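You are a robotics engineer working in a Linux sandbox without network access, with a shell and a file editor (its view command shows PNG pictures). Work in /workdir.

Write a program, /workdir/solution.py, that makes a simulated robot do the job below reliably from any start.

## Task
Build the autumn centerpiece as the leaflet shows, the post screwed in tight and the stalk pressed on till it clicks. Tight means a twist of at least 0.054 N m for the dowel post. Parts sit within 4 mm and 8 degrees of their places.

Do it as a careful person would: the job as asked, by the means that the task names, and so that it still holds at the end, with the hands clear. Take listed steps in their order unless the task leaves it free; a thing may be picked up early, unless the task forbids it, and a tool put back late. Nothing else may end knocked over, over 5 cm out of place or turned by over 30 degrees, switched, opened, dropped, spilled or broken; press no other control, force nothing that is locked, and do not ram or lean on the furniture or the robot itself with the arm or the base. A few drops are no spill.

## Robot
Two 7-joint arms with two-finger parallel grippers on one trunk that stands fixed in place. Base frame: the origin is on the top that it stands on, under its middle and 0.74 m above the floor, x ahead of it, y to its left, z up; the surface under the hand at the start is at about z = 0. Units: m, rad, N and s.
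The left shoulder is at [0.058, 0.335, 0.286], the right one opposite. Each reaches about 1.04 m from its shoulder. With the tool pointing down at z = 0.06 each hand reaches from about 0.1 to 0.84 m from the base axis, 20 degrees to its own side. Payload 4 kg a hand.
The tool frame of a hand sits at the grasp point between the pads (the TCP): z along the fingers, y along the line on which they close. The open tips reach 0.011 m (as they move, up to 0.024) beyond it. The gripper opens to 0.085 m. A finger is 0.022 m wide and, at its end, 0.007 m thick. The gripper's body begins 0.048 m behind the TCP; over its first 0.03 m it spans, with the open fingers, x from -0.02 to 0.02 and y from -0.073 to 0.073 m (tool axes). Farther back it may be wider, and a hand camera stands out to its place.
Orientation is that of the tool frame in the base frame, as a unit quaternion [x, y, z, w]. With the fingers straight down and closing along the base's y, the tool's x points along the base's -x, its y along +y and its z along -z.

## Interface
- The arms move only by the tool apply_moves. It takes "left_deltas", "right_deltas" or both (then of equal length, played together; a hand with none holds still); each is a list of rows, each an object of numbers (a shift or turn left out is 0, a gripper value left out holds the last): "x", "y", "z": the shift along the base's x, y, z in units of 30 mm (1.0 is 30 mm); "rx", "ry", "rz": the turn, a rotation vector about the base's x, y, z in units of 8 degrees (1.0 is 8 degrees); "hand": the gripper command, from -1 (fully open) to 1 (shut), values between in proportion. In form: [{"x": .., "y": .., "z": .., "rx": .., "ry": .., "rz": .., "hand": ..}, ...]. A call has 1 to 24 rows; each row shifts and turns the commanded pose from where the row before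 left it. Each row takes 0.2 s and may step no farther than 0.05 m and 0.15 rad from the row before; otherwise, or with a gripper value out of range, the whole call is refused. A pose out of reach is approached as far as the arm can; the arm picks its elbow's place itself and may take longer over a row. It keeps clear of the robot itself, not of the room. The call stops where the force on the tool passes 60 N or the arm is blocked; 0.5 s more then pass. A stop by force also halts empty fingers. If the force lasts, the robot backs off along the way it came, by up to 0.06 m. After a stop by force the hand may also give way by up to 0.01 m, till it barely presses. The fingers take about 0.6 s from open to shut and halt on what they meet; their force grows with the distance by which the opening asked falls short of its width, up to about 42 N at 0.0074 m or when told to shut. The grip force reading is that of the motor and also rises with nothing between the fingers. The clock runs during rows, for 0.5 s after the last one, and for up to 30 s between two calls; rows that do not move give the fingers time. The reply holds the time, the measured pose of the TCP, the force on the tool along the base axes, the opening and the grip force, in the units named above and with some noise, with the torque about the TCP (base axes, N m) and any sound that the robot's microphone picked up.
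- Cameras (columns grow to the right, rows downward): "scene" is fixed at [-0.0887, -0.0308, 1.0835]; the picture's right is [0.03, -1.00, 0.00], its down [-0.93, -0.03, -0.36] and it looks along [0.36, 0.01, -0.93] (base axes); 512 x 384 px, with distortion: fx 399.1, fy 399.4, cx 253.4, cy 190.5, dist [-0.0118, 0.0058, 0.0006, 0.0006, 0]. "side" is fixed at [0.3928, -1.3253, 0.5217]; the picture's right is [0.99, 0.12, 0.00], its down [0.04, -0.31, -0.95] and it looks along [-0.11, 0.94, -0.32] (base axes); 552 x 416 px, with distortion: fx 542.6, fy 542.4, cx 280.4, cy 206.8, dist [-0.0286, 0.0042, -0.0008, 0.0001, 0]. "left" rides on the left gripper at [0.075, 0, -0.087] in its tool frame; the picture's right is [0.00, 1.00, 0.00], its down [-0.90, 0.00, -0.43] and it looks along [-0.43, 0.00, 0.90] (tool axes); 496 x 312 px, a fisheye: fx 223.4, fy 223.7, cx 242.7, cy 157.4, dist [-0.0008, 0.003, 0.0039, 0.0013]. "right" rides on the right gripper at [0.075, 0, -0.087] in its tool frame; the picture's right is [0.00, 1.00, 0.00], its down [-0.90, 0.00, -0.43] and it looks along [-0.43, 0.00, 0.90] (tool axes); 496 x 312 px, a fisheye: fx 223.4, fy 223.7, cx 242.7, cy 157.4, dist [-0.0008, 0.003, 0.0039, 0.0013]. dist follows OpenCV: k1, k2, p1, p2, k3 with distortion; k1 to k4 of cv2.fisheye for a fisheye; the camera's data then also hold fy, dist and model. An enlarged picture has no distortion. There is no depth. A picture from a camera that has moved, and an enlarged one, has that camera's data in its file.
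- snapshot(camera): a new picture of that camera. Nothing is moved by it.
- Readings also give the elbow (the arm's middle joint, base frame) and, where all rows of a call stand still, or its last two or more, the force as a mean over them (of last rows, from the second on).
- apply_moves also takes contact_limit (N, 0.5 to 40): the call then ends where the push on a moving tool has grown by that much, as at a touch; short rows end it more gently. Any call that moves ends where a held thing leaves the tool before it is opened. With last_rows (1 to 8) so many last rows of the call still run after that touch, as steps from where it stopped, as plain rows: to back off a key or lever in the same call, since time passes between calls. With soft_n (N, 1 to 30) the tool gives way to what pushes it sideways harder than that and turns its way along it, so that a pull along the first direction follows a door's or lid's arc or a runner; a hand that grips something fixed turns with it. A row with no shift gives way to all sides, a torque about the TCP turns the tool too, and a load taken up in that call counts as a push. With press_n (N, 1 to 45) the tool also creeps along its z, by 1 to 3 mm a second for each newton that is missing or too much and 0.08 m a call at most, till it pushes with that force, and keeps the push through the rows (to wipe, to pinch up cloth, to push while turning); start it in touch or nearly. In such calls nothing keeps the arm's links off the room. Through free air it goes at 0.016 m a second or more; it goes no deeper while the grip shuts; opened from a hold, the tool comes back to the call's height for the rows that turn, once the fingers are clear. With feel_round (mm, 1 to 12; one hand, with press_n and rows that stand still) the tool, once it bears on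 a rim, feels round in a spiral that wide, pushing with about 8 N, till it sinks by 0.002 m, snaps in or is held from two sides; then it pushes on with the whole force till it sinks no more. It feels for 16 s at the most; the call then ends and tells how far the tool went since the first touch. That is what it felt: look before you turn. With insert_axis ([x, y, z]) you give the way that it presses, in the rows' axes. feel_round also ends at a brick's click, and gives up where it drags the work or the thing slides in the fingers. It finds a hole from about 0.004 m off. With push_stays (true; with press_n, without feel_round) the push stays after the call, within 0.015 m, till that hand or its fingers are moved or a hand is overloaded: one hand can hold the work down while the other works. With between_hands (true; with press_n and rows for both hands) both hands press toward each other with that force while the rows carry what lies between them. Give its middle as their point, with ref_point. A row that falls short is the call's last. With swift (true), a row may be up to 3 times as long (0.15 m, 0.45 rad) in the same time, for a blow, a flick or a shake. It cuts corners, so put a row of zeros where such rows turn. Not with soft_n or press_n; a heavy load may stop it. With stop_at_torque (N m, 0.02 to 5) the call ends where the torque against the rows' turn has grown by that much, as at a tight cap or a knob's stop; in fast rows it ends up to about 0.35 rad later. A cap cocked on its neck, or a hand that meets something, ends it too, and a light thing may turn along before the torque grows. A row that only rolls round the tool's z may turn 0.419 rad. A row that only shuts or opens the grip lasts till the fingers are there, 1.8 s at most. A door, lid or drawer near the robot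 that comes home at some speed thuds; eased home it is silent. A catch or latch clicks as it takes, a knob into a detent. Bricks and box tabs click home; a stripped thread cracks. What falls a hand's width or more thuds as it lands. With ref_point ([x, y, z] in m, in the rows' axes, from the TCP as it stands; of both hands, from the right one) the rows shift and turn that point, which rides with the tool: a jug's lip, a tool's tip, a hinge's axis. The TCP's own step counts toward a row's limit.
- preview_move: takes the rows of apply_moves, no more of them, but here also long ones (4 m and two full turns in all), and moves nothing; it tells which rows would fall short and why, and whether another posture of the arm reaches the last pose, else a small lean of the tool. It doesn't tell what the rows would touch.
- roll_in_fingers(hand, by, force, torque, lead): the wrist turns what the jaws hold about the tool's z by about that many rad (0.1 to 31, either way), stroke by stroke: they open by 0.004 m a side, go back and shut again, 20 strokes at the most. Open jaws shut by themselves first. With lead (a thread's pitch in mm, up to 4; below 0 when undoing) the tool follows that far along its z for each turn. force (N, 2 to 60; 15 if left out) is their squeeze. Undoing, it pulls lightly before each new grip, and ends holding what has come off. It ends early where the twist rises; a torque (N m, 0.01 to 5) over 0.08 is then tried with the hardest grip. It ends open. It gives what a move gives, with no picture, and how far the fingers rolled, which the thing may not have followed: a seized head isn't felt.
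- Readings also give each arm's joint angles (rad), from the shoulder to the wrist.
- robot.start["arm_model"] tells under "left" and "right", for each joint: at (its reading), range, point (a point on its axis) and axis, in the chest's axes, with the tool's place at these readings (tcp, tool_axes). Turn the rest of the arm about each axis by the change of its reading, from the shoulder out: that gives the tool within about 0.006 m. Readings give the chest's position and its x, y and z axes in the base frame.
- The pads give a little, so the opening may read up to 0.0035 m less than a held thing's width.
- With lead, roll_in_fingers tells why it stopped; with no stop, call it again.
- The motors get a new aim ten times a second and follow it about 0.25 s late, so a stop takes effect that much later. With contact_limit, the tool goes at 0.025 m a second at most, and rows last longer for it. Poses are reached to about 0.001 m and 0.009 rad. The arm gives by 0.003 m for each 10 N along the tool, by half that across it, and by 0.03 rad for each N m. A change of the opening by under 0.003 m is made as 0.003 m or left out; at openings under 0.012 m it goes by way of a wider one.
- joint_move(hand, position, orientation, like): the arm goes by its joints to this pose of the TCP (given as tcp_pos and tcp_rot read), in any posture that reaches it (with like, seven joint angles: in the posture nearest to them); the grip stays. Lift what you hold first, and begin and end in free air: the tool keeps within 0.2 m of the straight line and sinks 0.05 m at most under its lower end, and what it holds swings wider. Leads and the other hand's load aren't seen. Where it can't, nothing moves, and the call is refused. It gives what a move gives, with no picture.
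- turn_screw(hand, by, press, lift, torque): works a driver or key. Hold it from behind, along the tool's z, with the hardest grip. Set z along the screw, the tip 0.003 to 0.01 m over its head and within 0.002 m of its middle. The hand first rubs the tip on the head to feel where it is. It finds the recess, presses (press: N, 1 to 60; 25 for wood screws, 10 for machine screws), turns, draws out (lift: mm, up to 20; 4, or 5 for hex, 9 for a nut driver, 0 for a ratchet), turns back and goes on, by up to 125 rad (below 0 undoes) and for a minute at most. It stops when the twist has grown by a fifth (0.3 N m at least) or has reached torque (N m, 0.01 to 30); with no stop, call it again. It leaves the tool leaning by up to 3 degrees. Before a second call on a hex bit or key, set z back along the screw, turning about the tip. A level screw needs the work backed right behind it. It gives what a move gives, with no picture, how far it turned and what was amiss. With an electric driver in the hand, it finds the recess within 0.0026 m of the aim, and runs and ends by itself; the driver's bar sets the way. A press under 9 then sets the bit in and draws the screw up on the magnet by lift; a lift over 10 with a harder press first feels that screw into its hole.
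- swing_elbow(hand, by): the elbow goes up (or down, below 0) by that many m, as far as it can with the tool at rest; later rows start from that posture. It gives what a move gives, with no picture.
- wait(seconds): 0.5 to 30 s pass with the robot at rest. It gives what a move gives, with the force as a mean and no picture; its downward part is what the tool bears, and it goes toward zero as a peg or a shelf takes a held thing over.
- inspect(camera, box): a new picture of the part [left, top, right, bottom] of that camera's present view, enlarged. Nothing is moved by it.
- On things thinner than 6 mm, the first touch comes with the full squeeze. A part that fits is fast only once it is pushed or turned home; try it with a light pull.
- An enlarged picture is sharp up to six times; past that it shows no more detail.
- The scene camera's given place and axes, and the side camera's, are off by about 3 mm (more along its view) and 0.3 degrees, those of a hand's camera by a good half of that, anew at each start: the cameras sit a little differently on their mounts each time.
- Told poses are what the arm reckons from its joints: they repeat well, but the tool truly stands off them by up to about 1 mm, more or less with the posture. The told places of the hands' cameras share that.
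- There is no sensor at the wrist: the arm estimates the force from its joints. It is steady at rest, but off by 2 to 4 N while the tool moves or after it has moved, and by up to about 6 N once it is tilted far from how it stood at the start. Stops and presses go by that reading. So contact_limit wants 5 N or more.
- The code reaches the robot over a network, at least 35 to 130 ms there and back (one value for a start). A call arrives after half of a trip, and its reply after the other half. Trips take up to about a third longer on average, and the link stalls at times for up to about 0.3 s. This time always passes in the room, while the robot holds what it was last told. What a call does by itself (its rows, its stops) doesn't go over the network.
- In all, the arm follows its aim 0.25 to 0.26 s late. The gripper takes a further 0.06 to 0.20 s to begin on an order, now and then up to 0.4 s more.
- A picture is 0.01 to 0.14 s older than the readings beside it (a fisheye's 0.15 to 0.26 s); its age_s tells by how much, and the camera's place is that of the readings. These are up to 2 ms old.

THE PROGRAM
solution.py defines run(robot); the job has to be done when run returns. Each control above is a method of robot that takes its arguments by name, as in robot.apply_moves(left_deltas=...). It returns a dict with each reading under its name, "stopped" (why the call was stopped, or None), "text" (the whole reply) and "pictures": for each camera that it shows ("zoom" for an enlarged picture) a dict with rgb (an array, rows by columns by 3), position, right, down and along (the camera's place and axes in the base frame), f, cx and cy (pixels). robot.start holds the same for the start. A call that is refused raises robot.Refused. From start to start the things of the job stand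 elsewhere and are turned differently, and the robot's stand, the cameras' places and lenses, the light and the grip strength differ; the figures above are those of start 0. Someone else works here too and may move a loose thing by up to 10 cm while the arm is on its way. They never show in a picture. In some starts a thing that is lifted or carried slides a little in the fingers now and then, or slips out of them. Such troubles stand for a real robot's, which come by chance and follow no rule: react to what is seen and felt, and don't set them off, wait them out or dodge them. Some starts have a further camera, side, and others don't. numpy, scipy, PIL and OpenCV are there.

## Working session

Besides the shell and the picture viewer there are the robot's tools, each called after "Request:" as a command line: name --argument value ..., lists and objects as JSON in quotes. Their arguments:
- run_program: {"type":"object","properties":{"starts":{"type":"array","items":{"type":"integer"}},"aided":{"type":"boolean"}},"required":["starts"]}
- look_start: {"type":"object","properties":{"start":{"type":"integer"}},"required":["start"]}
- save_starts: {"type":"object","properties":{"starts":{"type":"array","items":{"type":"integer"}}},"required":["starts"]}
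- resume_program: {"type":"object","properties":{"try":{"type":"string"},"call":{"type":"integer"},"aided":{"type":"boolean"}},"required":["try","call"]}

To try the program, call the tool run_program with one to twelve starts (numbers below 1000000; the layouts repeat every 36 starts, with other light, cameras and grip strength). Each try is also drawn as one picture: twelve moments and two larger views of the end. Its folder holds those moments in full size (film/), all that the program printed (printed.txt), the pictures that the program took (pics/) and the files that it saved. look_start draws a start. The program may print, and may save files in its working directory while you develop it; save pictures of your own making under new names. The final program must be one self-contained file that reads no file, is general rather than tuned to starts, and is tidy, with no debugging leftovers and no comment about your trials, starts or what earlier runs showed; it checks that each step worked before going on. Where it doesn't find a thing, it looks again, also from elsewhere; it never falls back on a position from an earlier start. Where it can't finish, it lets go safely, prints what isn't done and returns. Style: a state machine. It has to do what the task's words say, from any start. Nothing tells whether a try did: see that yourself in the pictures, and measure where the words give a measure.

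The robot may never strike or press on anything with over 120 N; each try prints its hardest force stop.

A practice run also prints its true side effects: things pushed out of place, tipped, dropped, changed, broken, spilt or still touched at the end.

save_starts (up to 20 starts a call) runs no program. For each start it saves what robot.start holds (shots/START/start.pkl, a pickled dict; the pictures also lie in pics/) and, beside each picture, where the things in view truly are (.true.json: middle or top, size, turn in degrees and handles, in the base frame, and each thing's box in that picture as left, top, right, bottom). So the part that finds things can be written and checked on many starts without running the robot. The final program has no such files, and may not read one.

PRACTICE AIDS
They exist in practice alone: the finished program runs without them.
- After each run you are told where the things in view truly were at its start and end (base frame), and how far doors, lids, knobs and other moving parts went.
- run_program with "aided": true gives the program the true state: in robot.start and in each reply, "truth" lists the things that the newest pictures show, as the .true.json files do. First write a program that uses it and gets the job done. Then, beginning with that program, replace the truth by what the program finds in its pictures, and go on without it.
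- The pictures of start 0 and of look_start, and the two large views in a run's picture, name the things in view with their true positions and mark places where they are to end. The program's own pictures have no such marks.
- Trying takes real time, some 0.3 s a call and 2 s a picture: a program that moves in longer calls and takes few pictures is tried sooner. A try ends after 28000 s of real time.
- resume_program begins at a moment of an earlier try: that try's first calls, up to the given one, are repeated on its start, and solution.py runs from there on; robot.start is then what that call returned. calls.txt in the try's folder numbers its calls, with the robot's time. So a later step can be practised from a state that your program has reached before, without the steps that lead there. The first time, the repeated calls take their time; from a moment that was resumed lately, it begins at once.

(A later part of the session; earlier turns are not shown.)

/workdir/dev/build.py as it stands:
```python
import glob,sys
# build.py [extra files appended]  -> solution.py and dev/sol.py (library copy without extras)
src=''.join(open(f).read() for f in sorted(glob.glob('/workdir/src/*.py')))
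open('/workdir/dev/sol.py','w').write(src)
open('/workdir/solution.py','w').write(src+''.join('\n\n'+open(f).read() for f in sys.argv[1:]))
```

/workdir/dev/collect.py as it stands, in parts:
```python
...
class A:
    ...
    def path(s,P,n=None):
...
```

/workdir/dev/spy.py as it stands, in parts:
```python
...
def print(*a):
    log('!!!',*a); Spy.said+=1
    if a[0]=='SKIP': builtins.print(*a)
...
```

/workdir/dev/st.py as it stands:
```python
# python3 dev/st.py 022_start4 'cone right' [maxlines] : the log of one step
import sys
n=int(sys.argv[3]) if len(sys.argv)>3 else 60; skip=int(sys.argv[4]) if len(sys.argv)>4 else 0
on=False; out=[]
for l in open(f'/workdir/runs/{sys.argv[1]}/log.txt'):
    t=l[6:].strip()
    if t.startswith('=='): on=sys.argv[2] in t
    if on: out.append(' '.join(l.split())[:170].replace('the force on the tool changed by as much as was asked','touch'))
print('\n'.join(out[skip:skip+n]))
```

```bash
cd /workdir && python3 dev/build.py; python3 dev/st.py 036_start33 'post at' 130; echo; python3 dev/st.py 036_start32 'dahlia' 70; grep "survey red" runs/036_start32/log.txt
```

```text
85 == post at post #38 real 106
97 locate post pics [16, 17] 0.76(0.59)+0.50 err [-1.2 -0.3 -0.5] tilt 0/0
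97 preview: left hand would fall short: row 22, 23, 24 (row 22: joint 1 at its end (1 is at the shoulder); short by 0.009 m and 0.035 rad; another posture of the
110 plan right tilt -20 price 5.0 w 10 cost 5.8+0.0 open 26 drop 0 #79
126 load d[4.0 1.2 3.5] 1.7deg post pics [20] 0.80(0.80)+0.50 err [ 1.4 0.8 -2.4] tilt 2/1
137 guide plank pics [21, 22] 1.35(1.28)+0.06 err [ 1.1 0.2 -0.6] tilt 0/0
137 load d[-2.6 -0.7 -0.9] 1.2deg post pics [23] 0.78(0.78)+0.50 err [ 0.8 -0.1 -1.7] tilt 1/1
141 load d[1.5 0.0 0.5] 0.7deg post pics [24] 0.76(0.76)+0.50 err [ 1.2 -0.0 -0.9] tilt 1/0
141 guide plank pics [21, 22, 24] 1.11(0.89)+0.13 err [ 1.1 0.2 -0.5] tilt 0/0
146 insert foot z 22.6 F [-2.2 -0.9 2.5] w 10.0 #103
148 lower foot z 22.6 F [-3.6 -3.4 13.9] w 10.0 #104
148 leave #104
150 == post at post #106 real 173
170 ~~ moved dowel post [287.0 27.0 115.0] -> [286.0 27.0 93.0] tilt 0 0 yaw -172.0 -173.0
174 locate post pics [25, 26] 0.92(0.76)+0.50 err [-3.6 2.0 -0.6] tilt 0/0
174 plan left tilt 0 price 0.0 w 10 cost 0.0+0.0 open 26 drop 0 #120
195 load d[ 2.9 0.2 -0.0] 1.3deg post pics [29] 0.81(0.81)+0.50 err [-2.3 2.0 -2.2] tilt 1/1
203 guide plank pics [30, 31] 1.37(1.29)+0.60 err [-2.1 2.5 -1.2] tilt 0/0
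203 load d[ 0.2 -0.1 -0.1] 0.2deg post pics [32] 0.83(0.83)+0.50 err [-1.8 1.6 -1.7] tilt 0/1
207 load d[0.8 0.1 0.1] 0.4deg post pics [33] 0.82(0.82)+0.50 err [-1.6 1.5 -2.1] tilt 0/0
207 guide plank pics [30, 31, 33] 1.16(0.99)+0.86 err [-2.0 2.5 -1.3] tilt 0/0
212 insert foot z 22.7 F [ 0.5 0.1 -1.3] w 9.7 #147
213 lower foot z 22.0 F [-0.2 1.5 9.8] w 9.7 #148
213 screw #148
276 roll_in_fingers #149 fingers rolled: 17.977|strokes: 6 F [ 0.0 -0.5 -0.7] z 154.6
299 roll_in_fingers #150 the twist at the wrist rose to the torque asked for fingers rolled: 0.559|strokes: 2 F [ 2.3 0.5 -0.7] z 154.5
311 roll_in_fingers #151 the twist at the wrist rose to the torque asked for fingers rolled: 0.035|strokes: 2 F [ 2.0 -0.1 0.2] z 154.5

226 == yellow dahlia at dahlia middle #73 real 227
243 locate yellow dahlia pics [23, 24] 1.26(1.23)+0.72 err [ 2.1 1.2 -3.8] tilt 20/0
243 plan right tilt 40 price 0.9 w 41 cost 1.5+0.1 open 52 drop 0 #85
258 load d[-14.6 3.7 7.8] 13.2deg yellow dahlia pics [27] 1.76(1.76)+0.78 err [-6.8 2.3 -5.6] tilt 9/4
269 guide plank pics [28, 29] 1.30(1.24)+0.51 err [ 0.2 0.3 -1.4] tilt 0/0
269 load d[ 0.1 -0.0 -0.1] 0.2deg yellow dahlia pics [30] 1.79(1.79)+0.80 err [-7.8 5.0 -4.1] tilt 0/7
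276 load d[ 0.0 -0.0 -0.0] 0.2deg yellow dahlia pics [31] 1.77(1.77)+0.79 err [-7.9 4.8 -3.6] tilt 0/8
276 guide plank pics [28, 29, 31] 1.28(1.23)+0.45 err [ 0.2 0.3 -1.3] tilt 0/0
281 apply_moves #107 stopped in row 13 (right hand): touch F [ 1.4 0.8 -0.4] z 88.9
283 apply_moves #108 stopped in row 5 (right hand): touch F [ 1.5 1.0 -0.2] z 88.8
285 apply_moves #109 stopped in row 5 (right hand): touch F [3.2 1.8 1.0] z 88.8
286 load d[ 0.1 -0.0 0.0] 0.2deg yellow dahlia pics [32] 1.77(1.77)+0.81 err [-7.8 3.9 -3.6] tilt 0/8
286 guide plank pics [28, 29, 32] 1.23(1.04)+0.44 err [ 0.2 0.3 -1.3] tilt 0/0
291 apply_moves #113 stopped in row 13 (right hand): touch F [2.1 1.3 2.0] z 88.8
293 apply_moves #114 stopped in row 5 (right hand): touch F [2.3 1.5 1.5] z 88.8
295 load d[ 0.3 0.0 -0.1] 0.4deg yellow dahlia pics [33] 1.79(1.79)+0.82 err [-6.9 4.2 -3.4] tilt 0/8
295 guide plank pics [28, 29, 33] 1.25(1.11)+0.44 err [ 0.3 0.3 -1.2] tilt 0/0
300 apply_moves #119 stopped in row 13 (right hand): touch F [0.8 1.8 1.6] z 88.8
302 apply_moves #120 stopped in row 5 (right hand): touch F [1.4 0.6 1.7] z 88.8
304 apply_moves #121 stopped in row 5 (right hand): touch F [1.6 0.6 1.1] z 88.7
305 load d[-0.3 -0.0 0.1] 0.2deg yellow dahlia pics [34] 1.76(1.76)+0.80 err [-7.2 4.5 -3.9] tilt 1/9
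305 guide plank pics [28, 29, 34] 1.22(1.02)+0.44 err [ 0.2 0.3 -1.3] tilt 0/0
311 apply_moves #125 stopped in row 14 (right hand): touch F [1.2 0.4 1.5] z 88.1
312 insert foot z 25.9 F [-1.4 1.0 8.6] w 39.3 #126
313 apply_moves #127 stopped in row 3 (right hand): touch F [0.4 0.6 1.6] z 87.2
313 load d[ 2.5 -0.1 -5.6] 5.7deg yellow dahlia pics [35] 1.52(1.52)+0.77 err [-6.5 3.6 0.3] tilt 5/9
313 !!! lower: the yellow dahlia sticks on its way down
313 recover #128
323 guide plank pics [36, 37] 1.16(1.15)+0.65 err [ 0.6 0.2 -1.2] tilt 0/0
323 load d[-2.8 -0.0 5.7] 6.0deg yellow dahlia pics [38] 1.78(1.78)+0.81 err [-8.3 4.6 -3.4] tilt 6/14
329 load d[0.0 0.0 0.1] 0.1deg yellow dahlia pics [39] 1.79(1.79)+0.81 err [-8.0 5.0 -3.9] tilt 0/8
329 guide plank pics [36, 37, 39] 1.18(1.15)+0.53 err [ 0.5 0.2 -1.2] tilt 0/0
335 apply_moves #144 stopped in row 13 (right hand): touch F [1.7 0.0 1.9] z 88.8
336 apply_moves #145 stopped in row 5 (right hand): touch F [1.5 1.1 2.0] z 88.8
338 apply_moves #146 stopped in row 5 (right hand): touch F [2.0 0.4 1.1] z 88.8
339 load d[0.0 0.0 0.1] 0.1deg yellow dahlia pics [40] 1.78(1.78)+0.82 err [-8.1 4.9 -3.7] tilt 0/8
339 guide plank pics [36, 37, 40] 1.13(1.06)+0.52 err [ 0.5 0.1 -1.2] tilt 0/0
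345 apply_moves #150 stopped in row 13 (right hand): touch F [1.2 1.5 0.0] z 88.7
346 apply_moves #151 stopped in row 5 (right hand): touch F [1.5 0.1 0.4] z 88.7
349 load d[ 0.6 0.1 -0.2] 0.7deg yellow dahlia pics [41] 1.76(1.76)+0.82 err [-7.7 4.9 -4.1] tilt 1/8
349 guide plank pics [36, 37, 41] 1.13(1.07)+0.52 err [ 0.6 0.1 -1.1] tilt 0/0
355 apply_moves #156 stopped in row 13 (right hand): touch F [1.1 2.0 0.5] z 88.6
356 apply_moves #157 stopped in row 5 (right hand): touch F [2.0 1.9 0.1] z 88.5
359 load d[ 0.1 0.0 -0.1] 0.2deg yellow dahlia pics [42] 1.73(1.73)+0.81 err [-8.0 4.6 -4.1] tilt 0/9
359 guide plank pics [36, 37, 42] 1.13(1.04)+0.52 err [ 0.6 0.1 -1.1] tilt 0/0
364 apply_moves #162 stopped in row 14 (right hand): touch F [2.0 1.9 0.5] z 88.3
366 insert foot z 25.9 F [ 1.2 1.8 10.4] w 39.3 #163
367 apply_moves #164 stopped in row 3 (right hand): touch F [1.7 3.3 2.1] z 87.1
367 load d[ 1.8 -0.1 -5.5] 4.8deg yellow dahlia pics [43] 1.45(1.45)+0.73 err [-6.1 3.7 0.4] tilt 4/10
367 !!! lower: the yellow dahlia sticks on its way down
367 recover #165
377 guide plank pics [44, 45] 1.16(1.16)+0.61 err [ 0.4 0.3 -1.1] tilt 0/0
377 load d[-2.6 -0.1 5.8] 5.7deg yellow dahlia pics [46] 1.78(1.78)+0.81 err [-8.1 4.5 -3.0] tilt 5/14
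383 load d[ 0.0 -0.0 0.1] 0.1deg yellow dahlia pics [47] 1.79(1.79)+0.81 err [-8.3 4.9 -3.9] tilt 0/8
383 guide plank pics [44, 45, 47] 1.19(1.15)+0.52 err [ 0.4 0.2 -1.1] tilt 0/0
389 apply_moves #181 stopped in row 13 (right hand): touch F [ 1.6 0.6 -0.3] z 88.8
390 apply_moves #182 stopped in row 5 (right hand): touch F [ 1.1 -0.3 -0.3] z 88.8
393 load d[ 1.0 0.0 -0.4] 1.1deg yellow dahlia pics [48] 1.74(1.74)+0.81 err [-7.2 4.6 -4.8] tilt 1/8
393 guide plank pics [44, 45, 48] 1.15(1.09)+0.51 err [ 0.4 0.2 -1.0] tilt 0/0
399 apply_moves #187 stopped in row 13 (right hand): touch F [2.1 0.5 0.2] z 88.7
400 apply_moves #188 stopped in row 5 (right hand): touch F [2.7 0.3 1.5] z 88.6
403 load d[-0.4 0.0 0.1] 0.3deg yellow dahlia pics [49] 1.77(1.77)+0.81 err [-7.4 4.5 -4.1] tilt 0/9
403 guide plank pics [44, 45, 49] 1.14(1.06)+0.51 err [ 0.5 0.2 -1.1] tilt 0/0
408 apply_moves #193 stopped in row 14 (right hand): touch F [0.6 1.1 1.1] z 88.6
412 load d[-0.3 0.0 0.1] 0.3deg yellow dahlia pics [50] 1.72(1.72)+0.80 err [-8.0 4.7 -3.5] tilt 0/10
412 guide plank pics [44, 45, 50] 1.14(1.04)+0.51 err [ 0.5 0.3 -1.0] tilt 0/0
417 apply_moves #199 stopped in row 13 (right hand): touch F [1.7 1.8 0.0] z 88.6
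419 apply_moves #200 stopped in row 5 (right hand): touch F [1.4 1.6 0.4] z 88.6
421 load d[ 0.3 -0.1 0.0] 0.3deg yellow dahlia pics [51] 1.76(1.76)+0.82 err [-8.3 4.6 -4.4] tilt 1/9
421 guide plank pics [44, 45, 51] 1.15(1.09)+0.51 err [ 0.5 0.2 -1.1] tilt 0/0
```

```bash
cd /workdir && python3 dev/st.py 036_start32 'dahlia' 100 70; grep "survey" runs/036_start32/log.txt | head -20; python3 dev/rv.py 036_start32 23,24,25,26,27,30,31,35 4
```

```text
427 apply_moves #205 stopped in row 12 (right hand): touch F [2.1 1.2 0.7] z 88.7
428 apply_moves #206 stopped in row 5 (right hand): touch F [1.9 0.9 0.9] z 88.6
431 load d[-0.1 0.0 0.0] 0.0deg yellow dahlia pics [52] 1.71(1.71)+0.81 err [-8.0 4.2 -4.2] tilt 0/9
431 guide plank pics [44, 45, 52] 1.15(1.06)+0.51 err [ 0.5 0.3 -1.0] tilt 0/0
437 apply_moves #211 stopped in row 13 (right hand): touch F [ 0.2 2.1 -0.3] z 88.5
440 load d[-0.3 0.0 0.1] 0.2deg yellow dahlia pics [53] 1.77(1.77)+0.82 err [-8.2 4.9 -4.2] tilt 0/9
440 guide plank pics [44, 45, 53] 1.16(1.13)+0.51 err [ 0.5 0.3 -1.1] tilt 0/0
445 apply_moves #217 stopped in row 12 (right hand): touch F [1.2 0.5 1.4] z 88.6
447 apply_moves #218 stopped in row 5 (right hand): touch F [0.7 0.4 1.8] z 88.6
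449 load d[ 0.3 -0.1 -0.0] 0.4deg yellow dahlia pics [54] 1.73(1.73)+0.78 err [-7.6 4.6 -4.1] tilt 0/10
449 guide plank pics [44, 45, 54] 1.16(1.10)+0.51 err [ 0.5 0.2 -1.0] tilt 0/0
455 apply_moves #223 stopped in row 12 (right hand): touch F [ 1.2 -0.3 2.0] z 88.6
456 apply_moves #224 stopped in row 5 (right hand): touch F [ 2.4 -0.5 2.5] z 88.7
459 load d[-0.3 0.0 0.1] 0.3deg yellow dahlia pics [55] 1.74(1.74)+0.80 err [-8.3 5.2 -3.8] tilt 0/10
459 guide plank pics [44, 45, 55] 1.12(1.00)+0.51 err [ 0.5 0.3 -1.1] tilt 0/0
465 apply_moves #229 stopped in row 13 (right hand): touch F [2.7 0.6 0.8] z 88.5
466 apply_moves #230 stopped in row 4 (right hand): touch F [ 0.9 -0.2 0.1] z 88.5
468 load d[-0.3 -0.0 0.2] 0.3deg yellow dahlia pics [56] 1.75(1.75)+0.80 err [-8.5 4.8 -3.7] tilt 0/9
468 guide plank pics [44, 45, 56] 1.15(1.06)+0.51 err [ 0.4 0.3 -1.0] tilt 0/0
474 apply_moves #235 stopped in row 13 (right hand): touch F [1.5 0.9 2.1] z 87.7
474 insert foot z 25.9 F [1.5 0.9 2.1] w 39.3 #235
475 apply_moves #236 stopped in row 3 (right hand): touch F [ 1.3 1.7 -0.1] z 87.6
475 load d[ 2.6 -0.1 -5.8] 5.8deg yellow dahlia pics [57] 1.51(1.51)+0.78 err [-6.3 4.3 -0.6] tilt 6/9
475 !!! lower: the yellow dahlia sticks on its way down
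475 recover #237
494 load d[-2.5 -0.1 5.1] 5.3deg yellow dahlia pics [58] 1.80(1.80)+0.85 err [ 1.2 0.3 -10.3] tilt 65/56
494 set_down #245
494 !!! set_down: the yellow dahlia cannot be brought to its place in this grip
494 recover #245
512 load d[-0.1 -0.0 0.3] 0.3deg yellow dahlia pics [59] 1.78(1.78)+0.85 err [ 6.2 6.1 -6.1] tilt 40/36
512 set_down #252
516 leave #254
519 == yellow dahlia at dahlia middle #256 real 524
536 ~~ moved yellow silk dahlia [259.0 4.0 51.0] -> [320.0 35.0 21.0] tilt 36 93 yaw 179.0 13.0
539 FAILED yellow dahlia pics [60, 61] 1.65(1.62)+0.63 err [ 7.4 2.4 -9.6] tilt 81/93
539 !!! locate: the yellow dahlia is not where it was
539 recover #266
545 == yellow dahlia at dahlia middle #268 real 543
551 locate yellow dahlia pics [63, 64] 1.79(1.76)+0.49 err [-0.8 -0.2 0.4] tilt 92/93
562 plan right tilt 55 price 3.0 w 41 cost 6.7+0.0 open 52 drop 0 #278
591 load d[-0.2 0.4 0.4] 0.6deg yellow dahlia pics [67] 1.76(1.76)+0.62 err [ 0.8 0.1 -1.2] tilt 92/93
610 guide plank pics [68, 69] 0.98(0.91)+0.79 err [ 0.1 0.8 -1.3] tilt 0/0
610 load d[-0.2 -0.0 0.5] 0.4deg yellow dahlia pics [70] 1.75(1.75)+0.58 err [-0.9 1.6 -0.8] tilt 0/2
615 load d[-0.0 -0.0 0.2] 0.1deg yellow dahlia pics [71] 1.76(1.76)+0.50 err [-1.1 0.9 -1.2] tilt 0/2
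615 guide plank pics [68, 69, 71] 0.97(0.91)+0.77 err [ 0.0 0.8 -1.4] tilt 0/0
621 insert foot z 23.1 F [-0.8 4.5 2.5] w 40.0 #313
624 lower foot z 13.9 F [ 0.8 4.8 12.4] w 40.0 #315
627 check yellow dahlia pics [72] 1.49(1.49)+0.75 err [-1.5 1.7 -0.3] tilt 0/0
627 == red dahlia at dahlia left #318 real 608
636 preview: left hand would fall short: row 12 (row 12: the arm would meet the robot's body; short by 0.008 m and 0.017 rad; another posture of the arm reaches th
649 locate red dahlia pics [73, 74] 1.87(1.83)+0.84 err [-0.8 -0.6 -2.3] tilt 70/69
649 plan left tilt -105 price 3.0 w 41 cost 6.7+0.0 open 52 drop 0 #330
649 drag #330
649 !!! drag: the red dahlia lay where it could not be gripped
649 recover #330
658 == red dahlia at dahlia left #332 real 633
670 locate red dahlia pics [76, 77] 1.68(1.67)+0.91 err [ 1.3 -1.7 0.2] tilt 70/69
670 plan left tilt -105 price 3.0 w 41 cost 6.7+0.0 open 52 drop 0 #340
670 drag #340
670 !!! drag: the red dahlia lay where it could not be gripped
670 recover #340
678 == red dahlia at dahlia left #342 real 651
687 !!! locate: the left arm fell short by 0.010 m
687 recover #346
694 joint_move #350 None
694 == red dahlia at dahlia left #350 real 660
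694 preview: left hand would fall short: row 13 (row 13: the arm would meet the robot's body; short by 0.009 m and 0.017 rad; another posture of the arm reaches th
708 locate red dahlia pics [79, 80] 1.86(1.83)+0.83 err [-0.9 -0.7 -1.3] tilt 69/69
708 plan left tilt -104 price 3.0 w 41 cost 6.7+0.0 open 52 drop 0 #359
708 drag #359
708 !!! drag: the red dahlia lay where it could not be gripped
708 recover #359
717 == red dahlia at dahlia left #361 real 681
728 locate red dahlia pics [82, 83] 1.65(1.63)+0.92 err [ 1.2 -0.8 -0.9] tilt 70/69
728 plan left tilt -106 price 3.0 w 41 cost 6.7+0.0 open 52 drop 0 #369
728 drag #369
728 !!! drag: the red dahlia lay where it could not be gripped
728 recover #369
737 == red dahlia at dahlia left #371 real 701
737 preview: left hand would fall short: row 15 (row 15: the arm would meet the robot's body; short by 0.004 m and 0.035 rad; another posture of the arm reaches th
749 locate red dahlia pics [85, 86] 1.86(1.84)+0.83 err [-0.8 -0.8 -0.5] tilt 69/69
749 plan left tilt -104 price 3.0 w 41 cost 6.7+0.0 open 52 drop 0 #381
749 drag #381
749 !!! drag: the red dahlia lay where it could not be gripped
749 recover #381
759 == red dahlia at dahlia left #383 real 723
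771 locate red dahlia pics [88, 89] 1.65(1.63)+0.92 err [ 1.1 -0.7 -1.1] tilt 70/69
771 plan left tilt -106 price 3.0 w 41 cost 6.7+0.0 open 52 drop 0 #391
771 drag #391
771 !!! drag: the red dahlia lay where it could not be gripped
771 recover #391
778 == red dahlia at dahlia left #393 real 741
788 !!! locate: the left arm fell short by 0.010 m
788 recover #397
794 joint_move #401 None
794 == red dahlia at dahlia left #401 real 751
794 preview: left hand would fall short: row 13 (row 13: the arm would meet the robot's body; short by 0.01 m and 0.017 rad; another posture of the arm reaches the
808 locate red dahlia pics [91, 92] 1.87(1.83)+0.84 err [-0.9 -0.8 -0.8] tilt 69/69
808 plan left tilt -104 price 3.0 w 41 cost 6.7+0.0 open 52 drop 0 #411
808 drag #411
   81     survey post 0.92 err [ 1.1 -0.1 -0.1] tilt 1/0
   81     survey large leaf 1.93 err [ 1.2 -1.3 -1.2] tilt 1/0
   81     survey orange pumpkin 1.75 err [ 1.1 -0.4 -0.5] tilt 0/0
   81     survey small leaf 1.55 err [ 1.2 -1.0 -2.7] tilt 0/0
   81     survey lilac pumpkin 1.76 err [ 0.6 -0.2 -2.7] tilt 0/0
   81     survey cream pumpkin 1.63 err [ 1.0 -3.7  0.8] tilt 14/0
   81     survey stalk 1.81 at [ 366.5 -437.7   15.8] tilt 97
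   81     survey cone 1.43 err [ 1.4 -0.8 -0.3] tilt 1/0
   81     survey cone 1.22 err [ 0.5 -0.2 -0.8] tilt 1/0
   81     survey holder 1.15 err [ 2.3  0.2 -2.9] tilt 87/90
   81     survey holder 0.98 err [ 5.6 -1.8  1.9] tilt 3/0
   81     survey yellow dahlia 1.42 err [1.1 0.1 0.5] tilt 0/0
   81     survey pink dahlia 1.95 err [-0.0  0.3 -0.6] tilt 0/0
   81     survey candle 1.70 err [ 0.7 -0.0 -0.1] tilt 0/0
   81     survey candle 1.63 err [ 1.0 -0.5  0.0] tilt 0/0
```

View /workdir/m.png

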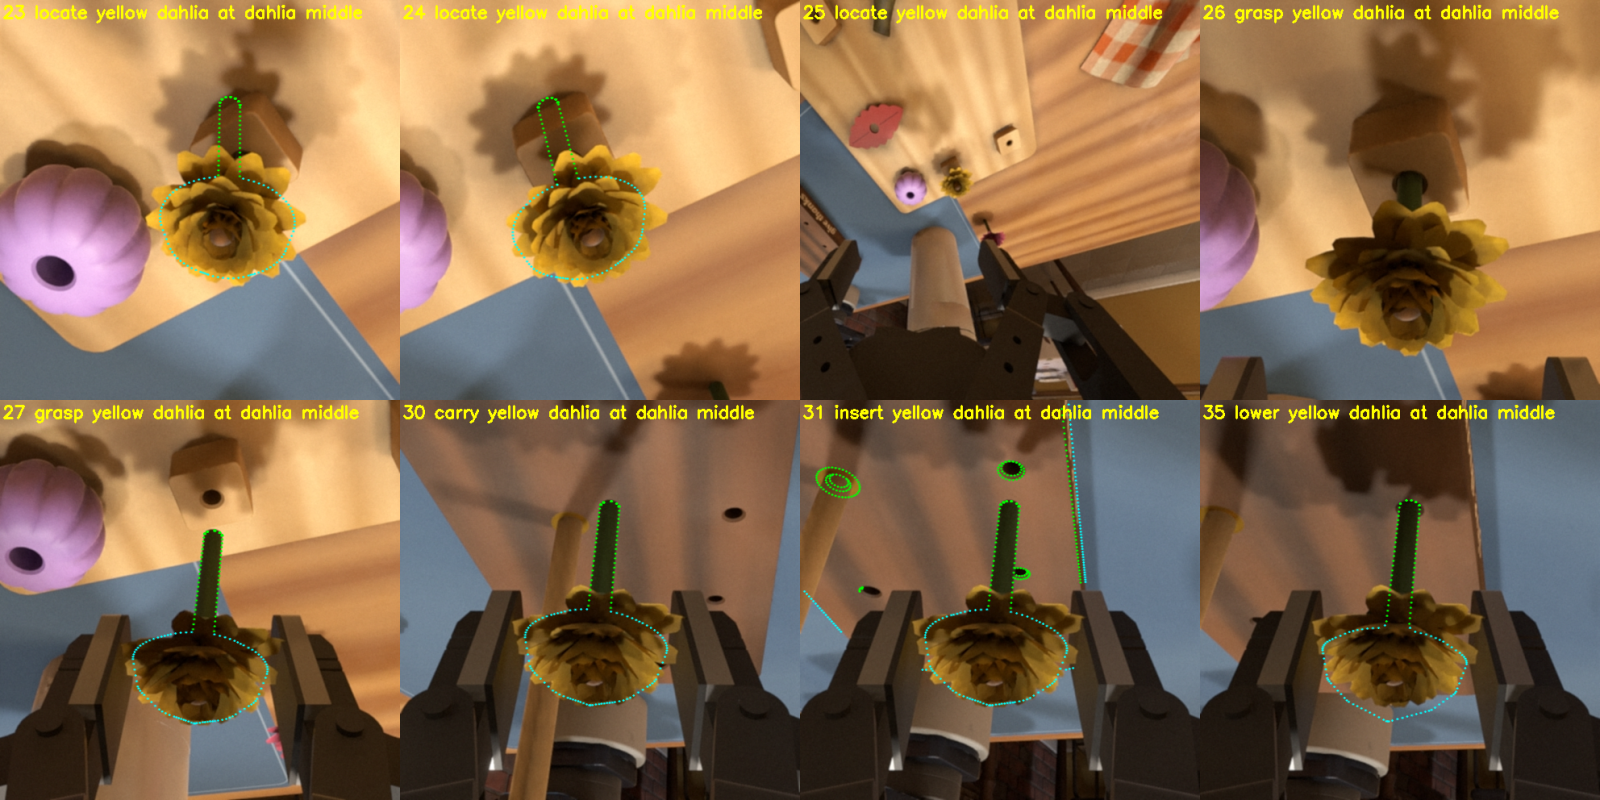

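```bash
cd /workdir && cat > dev/pv.py <<'EOF'
# contact sheet of a plain run's pictures
import sys,glob,cv2,numpy as np,os
d='/workdir/runs/'+sys.argv[1]+'/pics/'; F=sorted(f for f in glob.glob(d+'*.png') if not os.path.basename(f).startswith('000'))
ns=[]
for a in sys.argv[2].split(','): ns+=list(range(int(a.split('-')[0]),int(a.split('-')[-1])+1))
cols=int(sys.argv[3]); w=1600//cols; ims=[]
for n in ns:
    im=cv2.resize(cv2.imread(F[n]),(w,w),interpolation=cv2.INTER_AREA); cv2.putText(im,'%d %s'%(n,os.path.basename(F[n])[:4]),(3,16),0,0.55,(0,255,255),2); ims.append(im)
while len(ims)%cols: ims.append(0*ims[0])
cv2.imwrite('/workdir/m.png',np.vstack([np.hstack(ims[i:i+cols]) for i in range(0,len(ims),cols)])); print(len(F))
EOF
python3 dev/pv.py 035_start33 14-61 8; cp m.png m1.png; python3 dev/rv.py 036_start32 73,74,75,77 4
```

```text
156
```

View /workdir/m1.png

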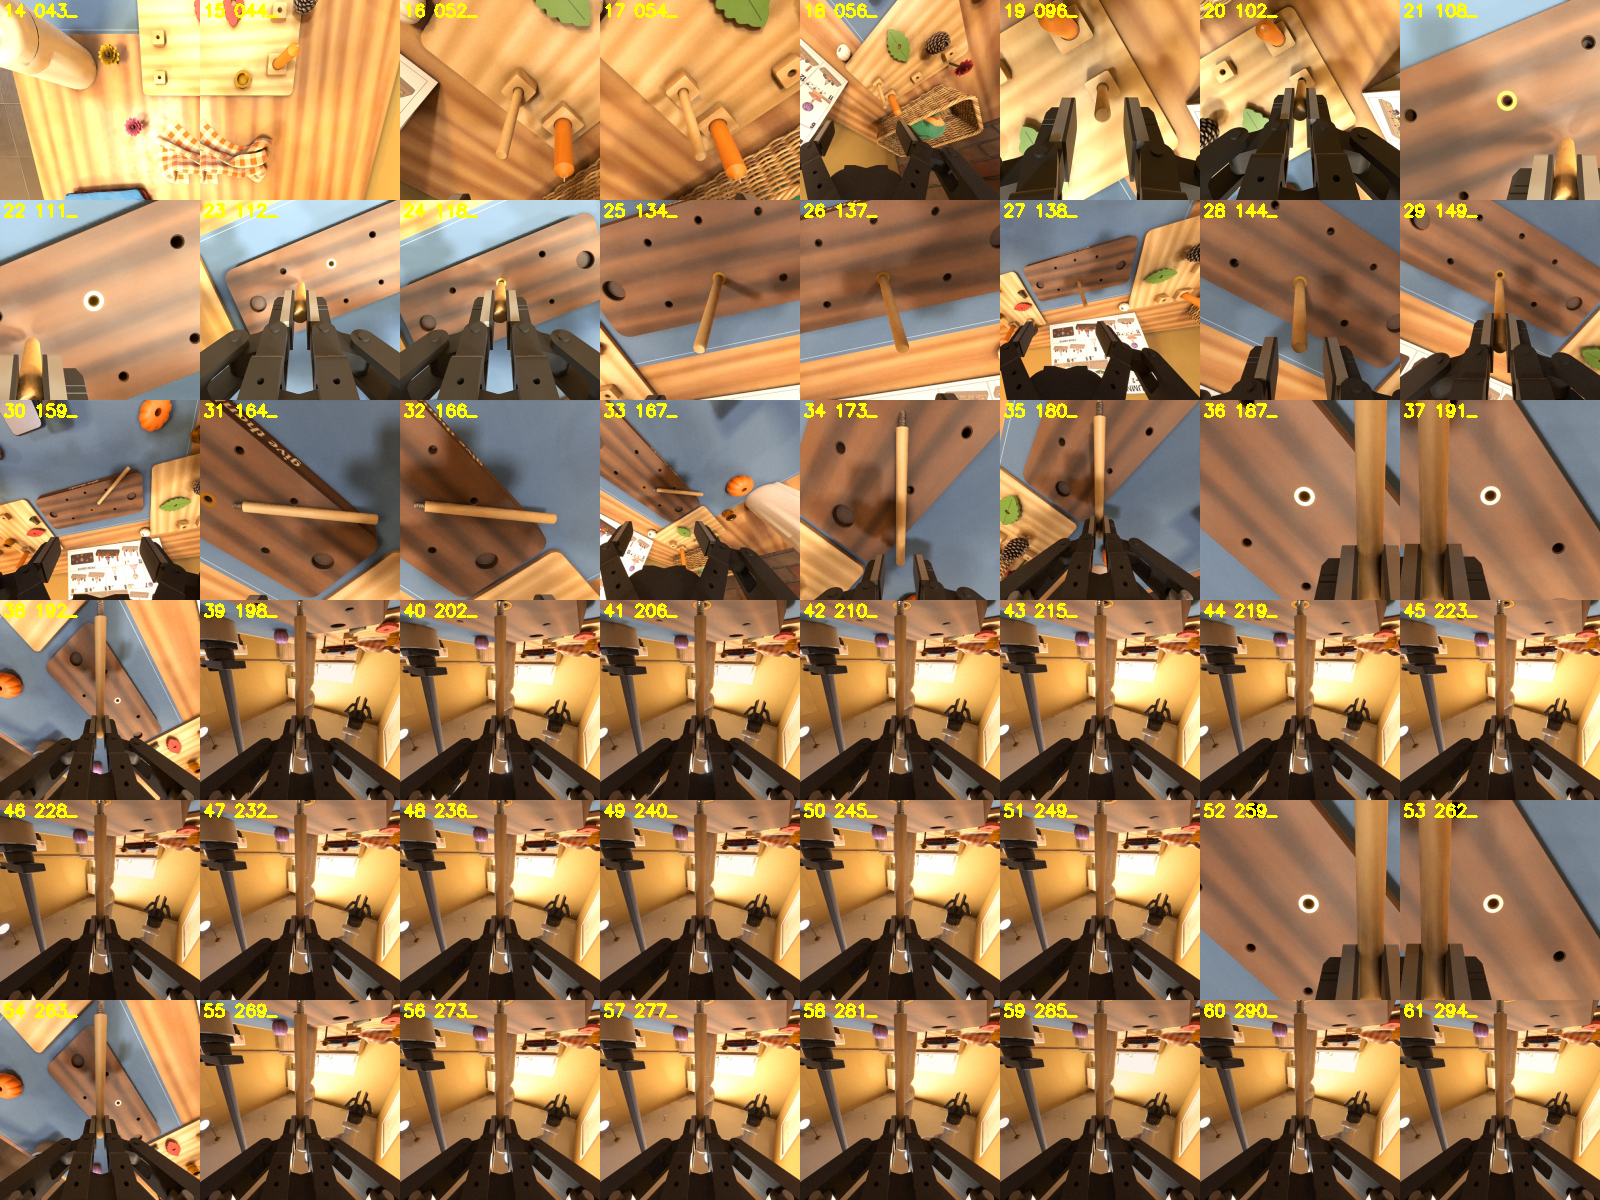

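View /workdir/m.png

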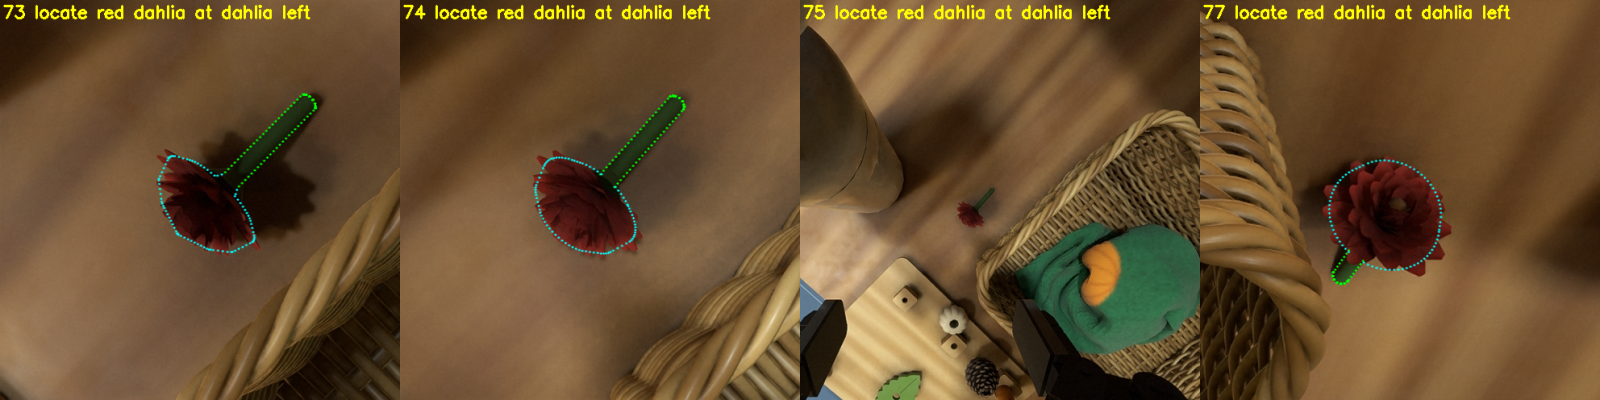

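```bash
cd /workdir; wc -l src/*.py; cat src/a_geo.py src/b_kit.py
```

```text
    98 src/a_geo.py
   164 src/b_kit.py
    59 src/c0_colours.py
   328 src/c_vision.py
   236 src/d1_room.py
   345 src/d2_find.py
   280 src/e_arm.py
   251 src/f_plan.py
   652 src/g_job.py
  2413 total
"""Builds the autumn centerpiece of the leaflet with a two-armed robot.

Lengths are metres in the base frame; tables of dimensions are written in millimetres.
"""
from dataclasses import dataclass, field, replace
from functools import cached_property, lru_cache
from itertools import product

import cv2
import numpy as np
from scipy import ndimage
from scipy.optimize import linear_sum_assignment
from scipy.spatial.transform import Rotation

MM = 0.001
DEG = np.pi / 180
UP = np.array([0.0, 0.0, 1.0])


# ---------------------------------------------------------------- geometry

def unit(v):
    v = np.asarray(v, float)
    return v / np.maximum(np.linalg.norm(v, axis=-1, keepdims=True), 1e-12)


def wrap(angle):
    return (angle + np.pi) % (2 * np.pi) - np.pi


def spin(rotation_vector):
    return Rotation.from_rotvec(rotation_vector).as_matrix()


def rotvec(matrix):
    return Rotation.from_matrix(matrix).as_rotvec()


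def heading(angle):
    return np.stack([np.cos(angle), np.sin(angle), np.zeros_like(angle)], -1)


def leaning(axis):
    """The smallest turn that takes the vertical to this axis."""
    side = np.cross(UP, axis)
    if np.linalg.norm(side) < 1e-9:
        side = np.array([1.0, 0.0, 0.0])
    return spin(unit(side) * np.arccos(np.clip(axis[2], -1, 1)))


def tool_axes(yaw, tilt=0.0):
    """Fingers down. A tilt above 0 swings them toward the azimuth yaw, which lowers the camera."""
    return spin(np.multiply.outer(yaw, UP)) @ spin([0, -tilt, 0]) @ np.diag([-1.0, 1.0, -1.0])


def yaw_of(axes):
    return np.arctan2(-axes[..., 0, 1], axes[..., 1, 1])


class Pose:
    """A place and three axes (as columns)."""

    def __init__(self, p, axes=np.eye(3)):
        self.p, self.axes = np.array(p, float), np.array(axes, float)

    @property
    def axis(self):
        return self.axes[:, 2]

    def out(self, local):
        return self.p + np.asarray(local) @ self.axes.T

    def into(self, point):
        return (np.asarray(point) - self.p) @ self.axes

    def __matmul__(self, other):
        return Pose(self.out(other.p), self.axes @ other.axes)

    def inverse(self):
        return Pose(-self.p @ self.axes, self.axes.T)

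    def shifted(self, by):
        return Pose(self.p + by, self.axes)

    def raised(self, by):
        return self.shifted(by * UP)

    def gap_to(self, other):
        """How far it is from another pose; a turn counts as it shows 0.1 m away."""
        return np.linalg.norm(other.p - self.p) + 0.1 * np.linalg.norm(rotvec(other.axes @ self.axes.T))

    def toward(self, other, share):
        turn = spin(share * rotvec(other.axes @ self.axes.T))
        return Pose(self.p + share * (other.p - self.p), turn @ self.axes)


class Trouble(Exception):
    """A step did not work."""


# ---------------------------------------------------------------- the kit

@dataclass(eq=False)
class Kind:
    """A sort of thing. Its frame has the origin at its foot and z along its axis."""
    name: str
    colours: tuple               # none where it looks like the table
    profile: np.ndarray          # (height, radius, raggedness) from foot to top
    rims: np.ndarray             # of its holes: (x, y, z, radius)
    outline: np.ndarray = None   # (x, y) round a flat thing, counterclockwise
    width: float = 0.0           # between the pads
    grip_at: float = 0.0         # height of the grip
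    grip_depth: float = 0.0      # of that point behind the fingertips
    tilts: tuple = ()            # of the hand against the axis, best first
    enters: float = 0.0          # how deep it sits in its hole
    rests: tuple = ()            # the leans of its axis at which it may come to rest
    peg: float = 0.0             # the length of a peg of another colour at its foot

    @property
    def flat(self):
        return self.outline is not None

    @property
    def height(self):
        return self.profile[-1, 0]

    @property
    def radius(self):
        return self.profile[:, 1].max()

    @property
    def size(self):
        """The radius of a ball round it."""
        return np.hypot(self.profile[:, 0] - self.height / 2, self.profile[:, 1]).max()

    @cached_property
    def bulk(self):
        """The middle of its volume."""
        heights = np.linspace(0, self.height, 50)
        return np.average(heights, weights=self.radius_at(heights) ** 2) * UP

    @cached_property
    def body(self):
        """Points spread through its volume."""
        random = np.random.default_rng(0)
        if self.flat:
            return np.c_[self.outline * random.uniform(0.4, 0.85, (len(self.outline), 1)),
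                         np.full(len(self.outline), self.height)]
        points = random.uniform([-self.radius, -self.radius, 0], [self.radius, self.radius, self.height], (600, 3))
        return points[np.hypot(points[:, 0], points[:, 1]) < 0.85 * self.radius_at(points[:, 2])]

    @cached_property
    def skin(self):
        """The points of its surface that it may rest on."""
        if self.flat:
            return np.vstack([np.c_[self.outline, np.zeros(len(self.outline))], [0, 0, 0]])
        return np.vstack([z * UP + r * heading(np.arange(16) * np.pi / 8) for z, r, _ in self.profile])

    def radius_at(self, heights):
        return np.interp(heights, self.profile[:, 0], self.profile[:, 1], left=0, right=0)

    def depth_under(self, lean):
        """How far it reaches below the middle of its volume when its axis leans so."""
        z, r, _ = self.profile.T
        return ((self.bulk[2] - z) * np.cos(lean) + r * np.sin(lean)).max()


def make_kind(name, colours, profile, rims=(), outline=None, grip=(0, 0, 0), tilts=(), enters=0, rests=(0, 90), peg=0):
    profile = np.array([(*row, 0.2)[:3] for row in profile]) * MM
    return Kind(name, tuple(colours.split()), profile, np.reshape(rims, (-1, 4)) * MM,
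                None if outline is None else np.array(outline) * MM, *np.array(grip) * MM,
                tuple(np.multiply(tilts, DEG)), enters * MM, tuple(np.multiply(rests, DEG)), peg * MM)


def pumpkin(name, colours, radius, height, tilts):
    shape = [(0, 0.42), (0.02, 0.58), (0.08, 0.74), (0.18, 0.88), (0.33, 0.97), (0.5, 1.0)]
    shape += [(1 - z, r) for z, r in shape[-2::-1]]
    return make_kind(name, colours, [(z * height, r * radius * 0.98, 0.022 * radius) for z, r in shape],
                     [(0, 0, z, r) for z, r in ((0, 6.5), (1, 5.5), (height - 1, 5.5), (height, 6.5))],
                     grip=(2 * radius, height / 2, 8), tilts=tilts, rests=(0, 28, 75))


def leaf(name, colours, length, width):
    share = np.linspace(0, 1, 57)[:-1]
    lobes = np.sin(np.pi * share) ** 0.78 * (0.845 + 0.155 * abs(np.sin(7 * np.pi * share)))
    edge = np.c_[(length + 1.6) * (0.5 - share), (width + 1.6) / 2 * lobes]
    return make_kind(name, colours, [(0, length / 2), (5, length / 2)], [(0, 0, 0, 5.35), (0, 0, 5, 5.35)],
                     np.vstack([edge, -edge]), (width, 2.5, 4), (-24, -22, 34, 38, 44), rests=(0,))


def dahlia(colour):
    profile = [(0, 2.4), (0.6, 3), (38, 3), (42, 5, 1), (44.5, 14.5, 2), (47, 18, 2), (53.5, 15.8, 1.5),
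               (57.7, 10.8, 1.2), (60.3, 4.5, 1.2), (62, 0.5, 1.2)]
    return make_kind(f'{colour} dahlia', colour, profile, grip=(41, 50, 8), tilts=ANY_TILT, enters=16,
                     rests=(0, 70, 180), peg=38)


def board(name, colour, length, width, height, corner, rims=()):
    angles = np.linspace(0, np.pi / 2, 6)
    quarter = np.c_[length / 2 - corner + corner * np.cos(angles), width / 2 - corner + corner * np.sin(angles)]
    half = np.vstack([quarter, quarter[::-1] * [-1, 1]])
    return make_kind(name, colour, [(0, length / 2, 0.5), (height, length / 2, 0.5)], rims, np.vstack([half, -half]),
                     (width, 0, 0))


ANY_TILT = (20, 30, 10, 40, 0, 46, -15, -30, -40, -46, 55, -55, -65, 65, -75, -90)
POST = make_kind('post', '', [(0, 2.4), (0.6, 3), (10, 3), (10.01, 5), (137, 5, 0.35), (138, 4.2)],
                 grip=(10, 124, 14), tilts=(0,), enters=10, peg=10)
LARGE_LEAF, SMALL_LEAF = leaf('large leaf', 'green', 92, 48), leaf('small leaf', 'coral red', 78, 40)
ORANGE = pumpkin('orange pumpkin', 'orange', 29, 42, (-24, 32, 38, -20, 44))
LILAC = pumpkin('lilac pumpkin', 'lilac', 24, 35, (20, 30, 10, 40, 0, -10, -20, -30, 46, -40))
CREAM = pumpkin('cream pumpkin', 'cream paper', 19, 28, ANY_TILT)
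STALK = make_kind('stalk', 'olive', [(0, 10.3), (21, 7), (30.5, 7.5)], [(0, 0, 0, 6)],
                  grip=(15, 20, 8), tilts=(-75, -60, -90, -45, -30, 30, 45, 60, 75, 90, 10, -105), enters=11,
                  rests=(0, 97, 180))
CONE = make_kind('cone', 'scales', [(0, 3.4), (0.6, 4), (17, 4), (17.01, 6, 1), (20, 11, 1), (24, 17, 1),
                                    (31, 20.3, 1), (41, 20.3, 1), (48, 18, 1), (55, 14.7, 1), (64, 8.3, 1),
                                    (68, 3.5, 1), (69, 1, 1)],
                 grip=(42.5, 32, 8), tilts=(30, 20, 40, 46, 55, 65, 10, 0) + ANY_TILT[6:], enters=17,
                 rests=(0, 104, 65), peg=17)
HOLDER = make_kind('holder', 'brass glare', [(0, 11.4), (0.6, 12), (10, 12), (10.01, 17), (14, 17), (14.01, 14.5),
                                             (28, 14.5), (32, 17)], [(0, 0, 32, 12.3), (0, 0, 31, 11.3)],
                   grip=(34, 24, 8), tilts=ANY_TILT, enters=10, rests=(0, 90, 180))
RED, YELLOW, PINK = DAHLIAS = dahlia('red'), dahlia('yellow'), dahlia('pink')
CANDLE = make_kind('candle', 'orange', [(0, 9.8), (0.7, 10.5), (98, 10.5), (108, 4), (108.01, 0.6), (116, 0.6)],
                   grip=(21, 78, 10), tilts=ANY_TILT, enters=18)

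# The plank's y points to its back. Each hole: x, y, radius at the mouth.
HOLES = {'post': (0, 15, 4.25), 'cone left': (-72, 32, 5.3), 'cone right': (72, 32, 5.3),
         'holder left': (-127.5, 0, 13.3), 'holder right': (127.5, 0, 13.3),
         'dahlia left': (-60, -40, 4.3), 'dahlia middle': (0, -46.5, 4.3), 'dahlia right': (60, -40, 4.3)}
PLANK = board('plank', 'walnut', 320, 130, 31, 22,
              [(0, 15, 31, 7.5)] + [(x, y, 31 - d, r - d) for x, y, r in HOLES.values() for d in (0, 1)])
TRAY = board('tray', 'pale', 280, 220, 9, 12)
LEAFLET = board('leaflet', 'paper cream', 420, 297, 0.5, 1)
POST_BLOCK, CANDLE_BLOCK, PEG_BLOCK, RISER = (board('block', 'pale', side, side, height, 1)
                                              for side, height in ((28, 22), (36, 19), (26, 17), (26, 9)))


@dataclass(eq=False)
class Part:
    kind: Kind
    pose: Pose

    @property
    def middle(self):
        return self.pose.out([0, 0, self.kind.height / 2])

    def covers(self, eye, points):
        """Whether it stands between the eye and these points."""
        kind, ends = self.kind, self.pose.into(points)
        sight = unit(self.pose.into(eye) - ends)
        if kind.flat:
            crossing = ends + sight * (kind.height - ends[:, 2:]) / np.maximum(sight[:, 2:], 1e-3)
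            xs, ys = kind.outline[:len(kind.outline) // 2 + 1][::-1].T
            within = abs(crossing[:, 1]) < np.interp(crossing[:, 0], xs, ys, left=0, right=0)
            return within & (ends[:, 2] < kind.height - 0.0005)
        nearest = ((kind.height / 2 * UP - ends) * sight).sum(1, keepdims=True)
        steps = np.maximum(nearest + np.linspace(-kind.size, kind.size, 40), 0.001)
        line = ends[:, None] + steps[..., None] * sight[:, None]
        radii = kind.radius_at(line[..., 2])
        return ((radii > 0) & (np.hypot(line[..., 0], line[..., 1]) < 1.06 * radii)).any(1)
```

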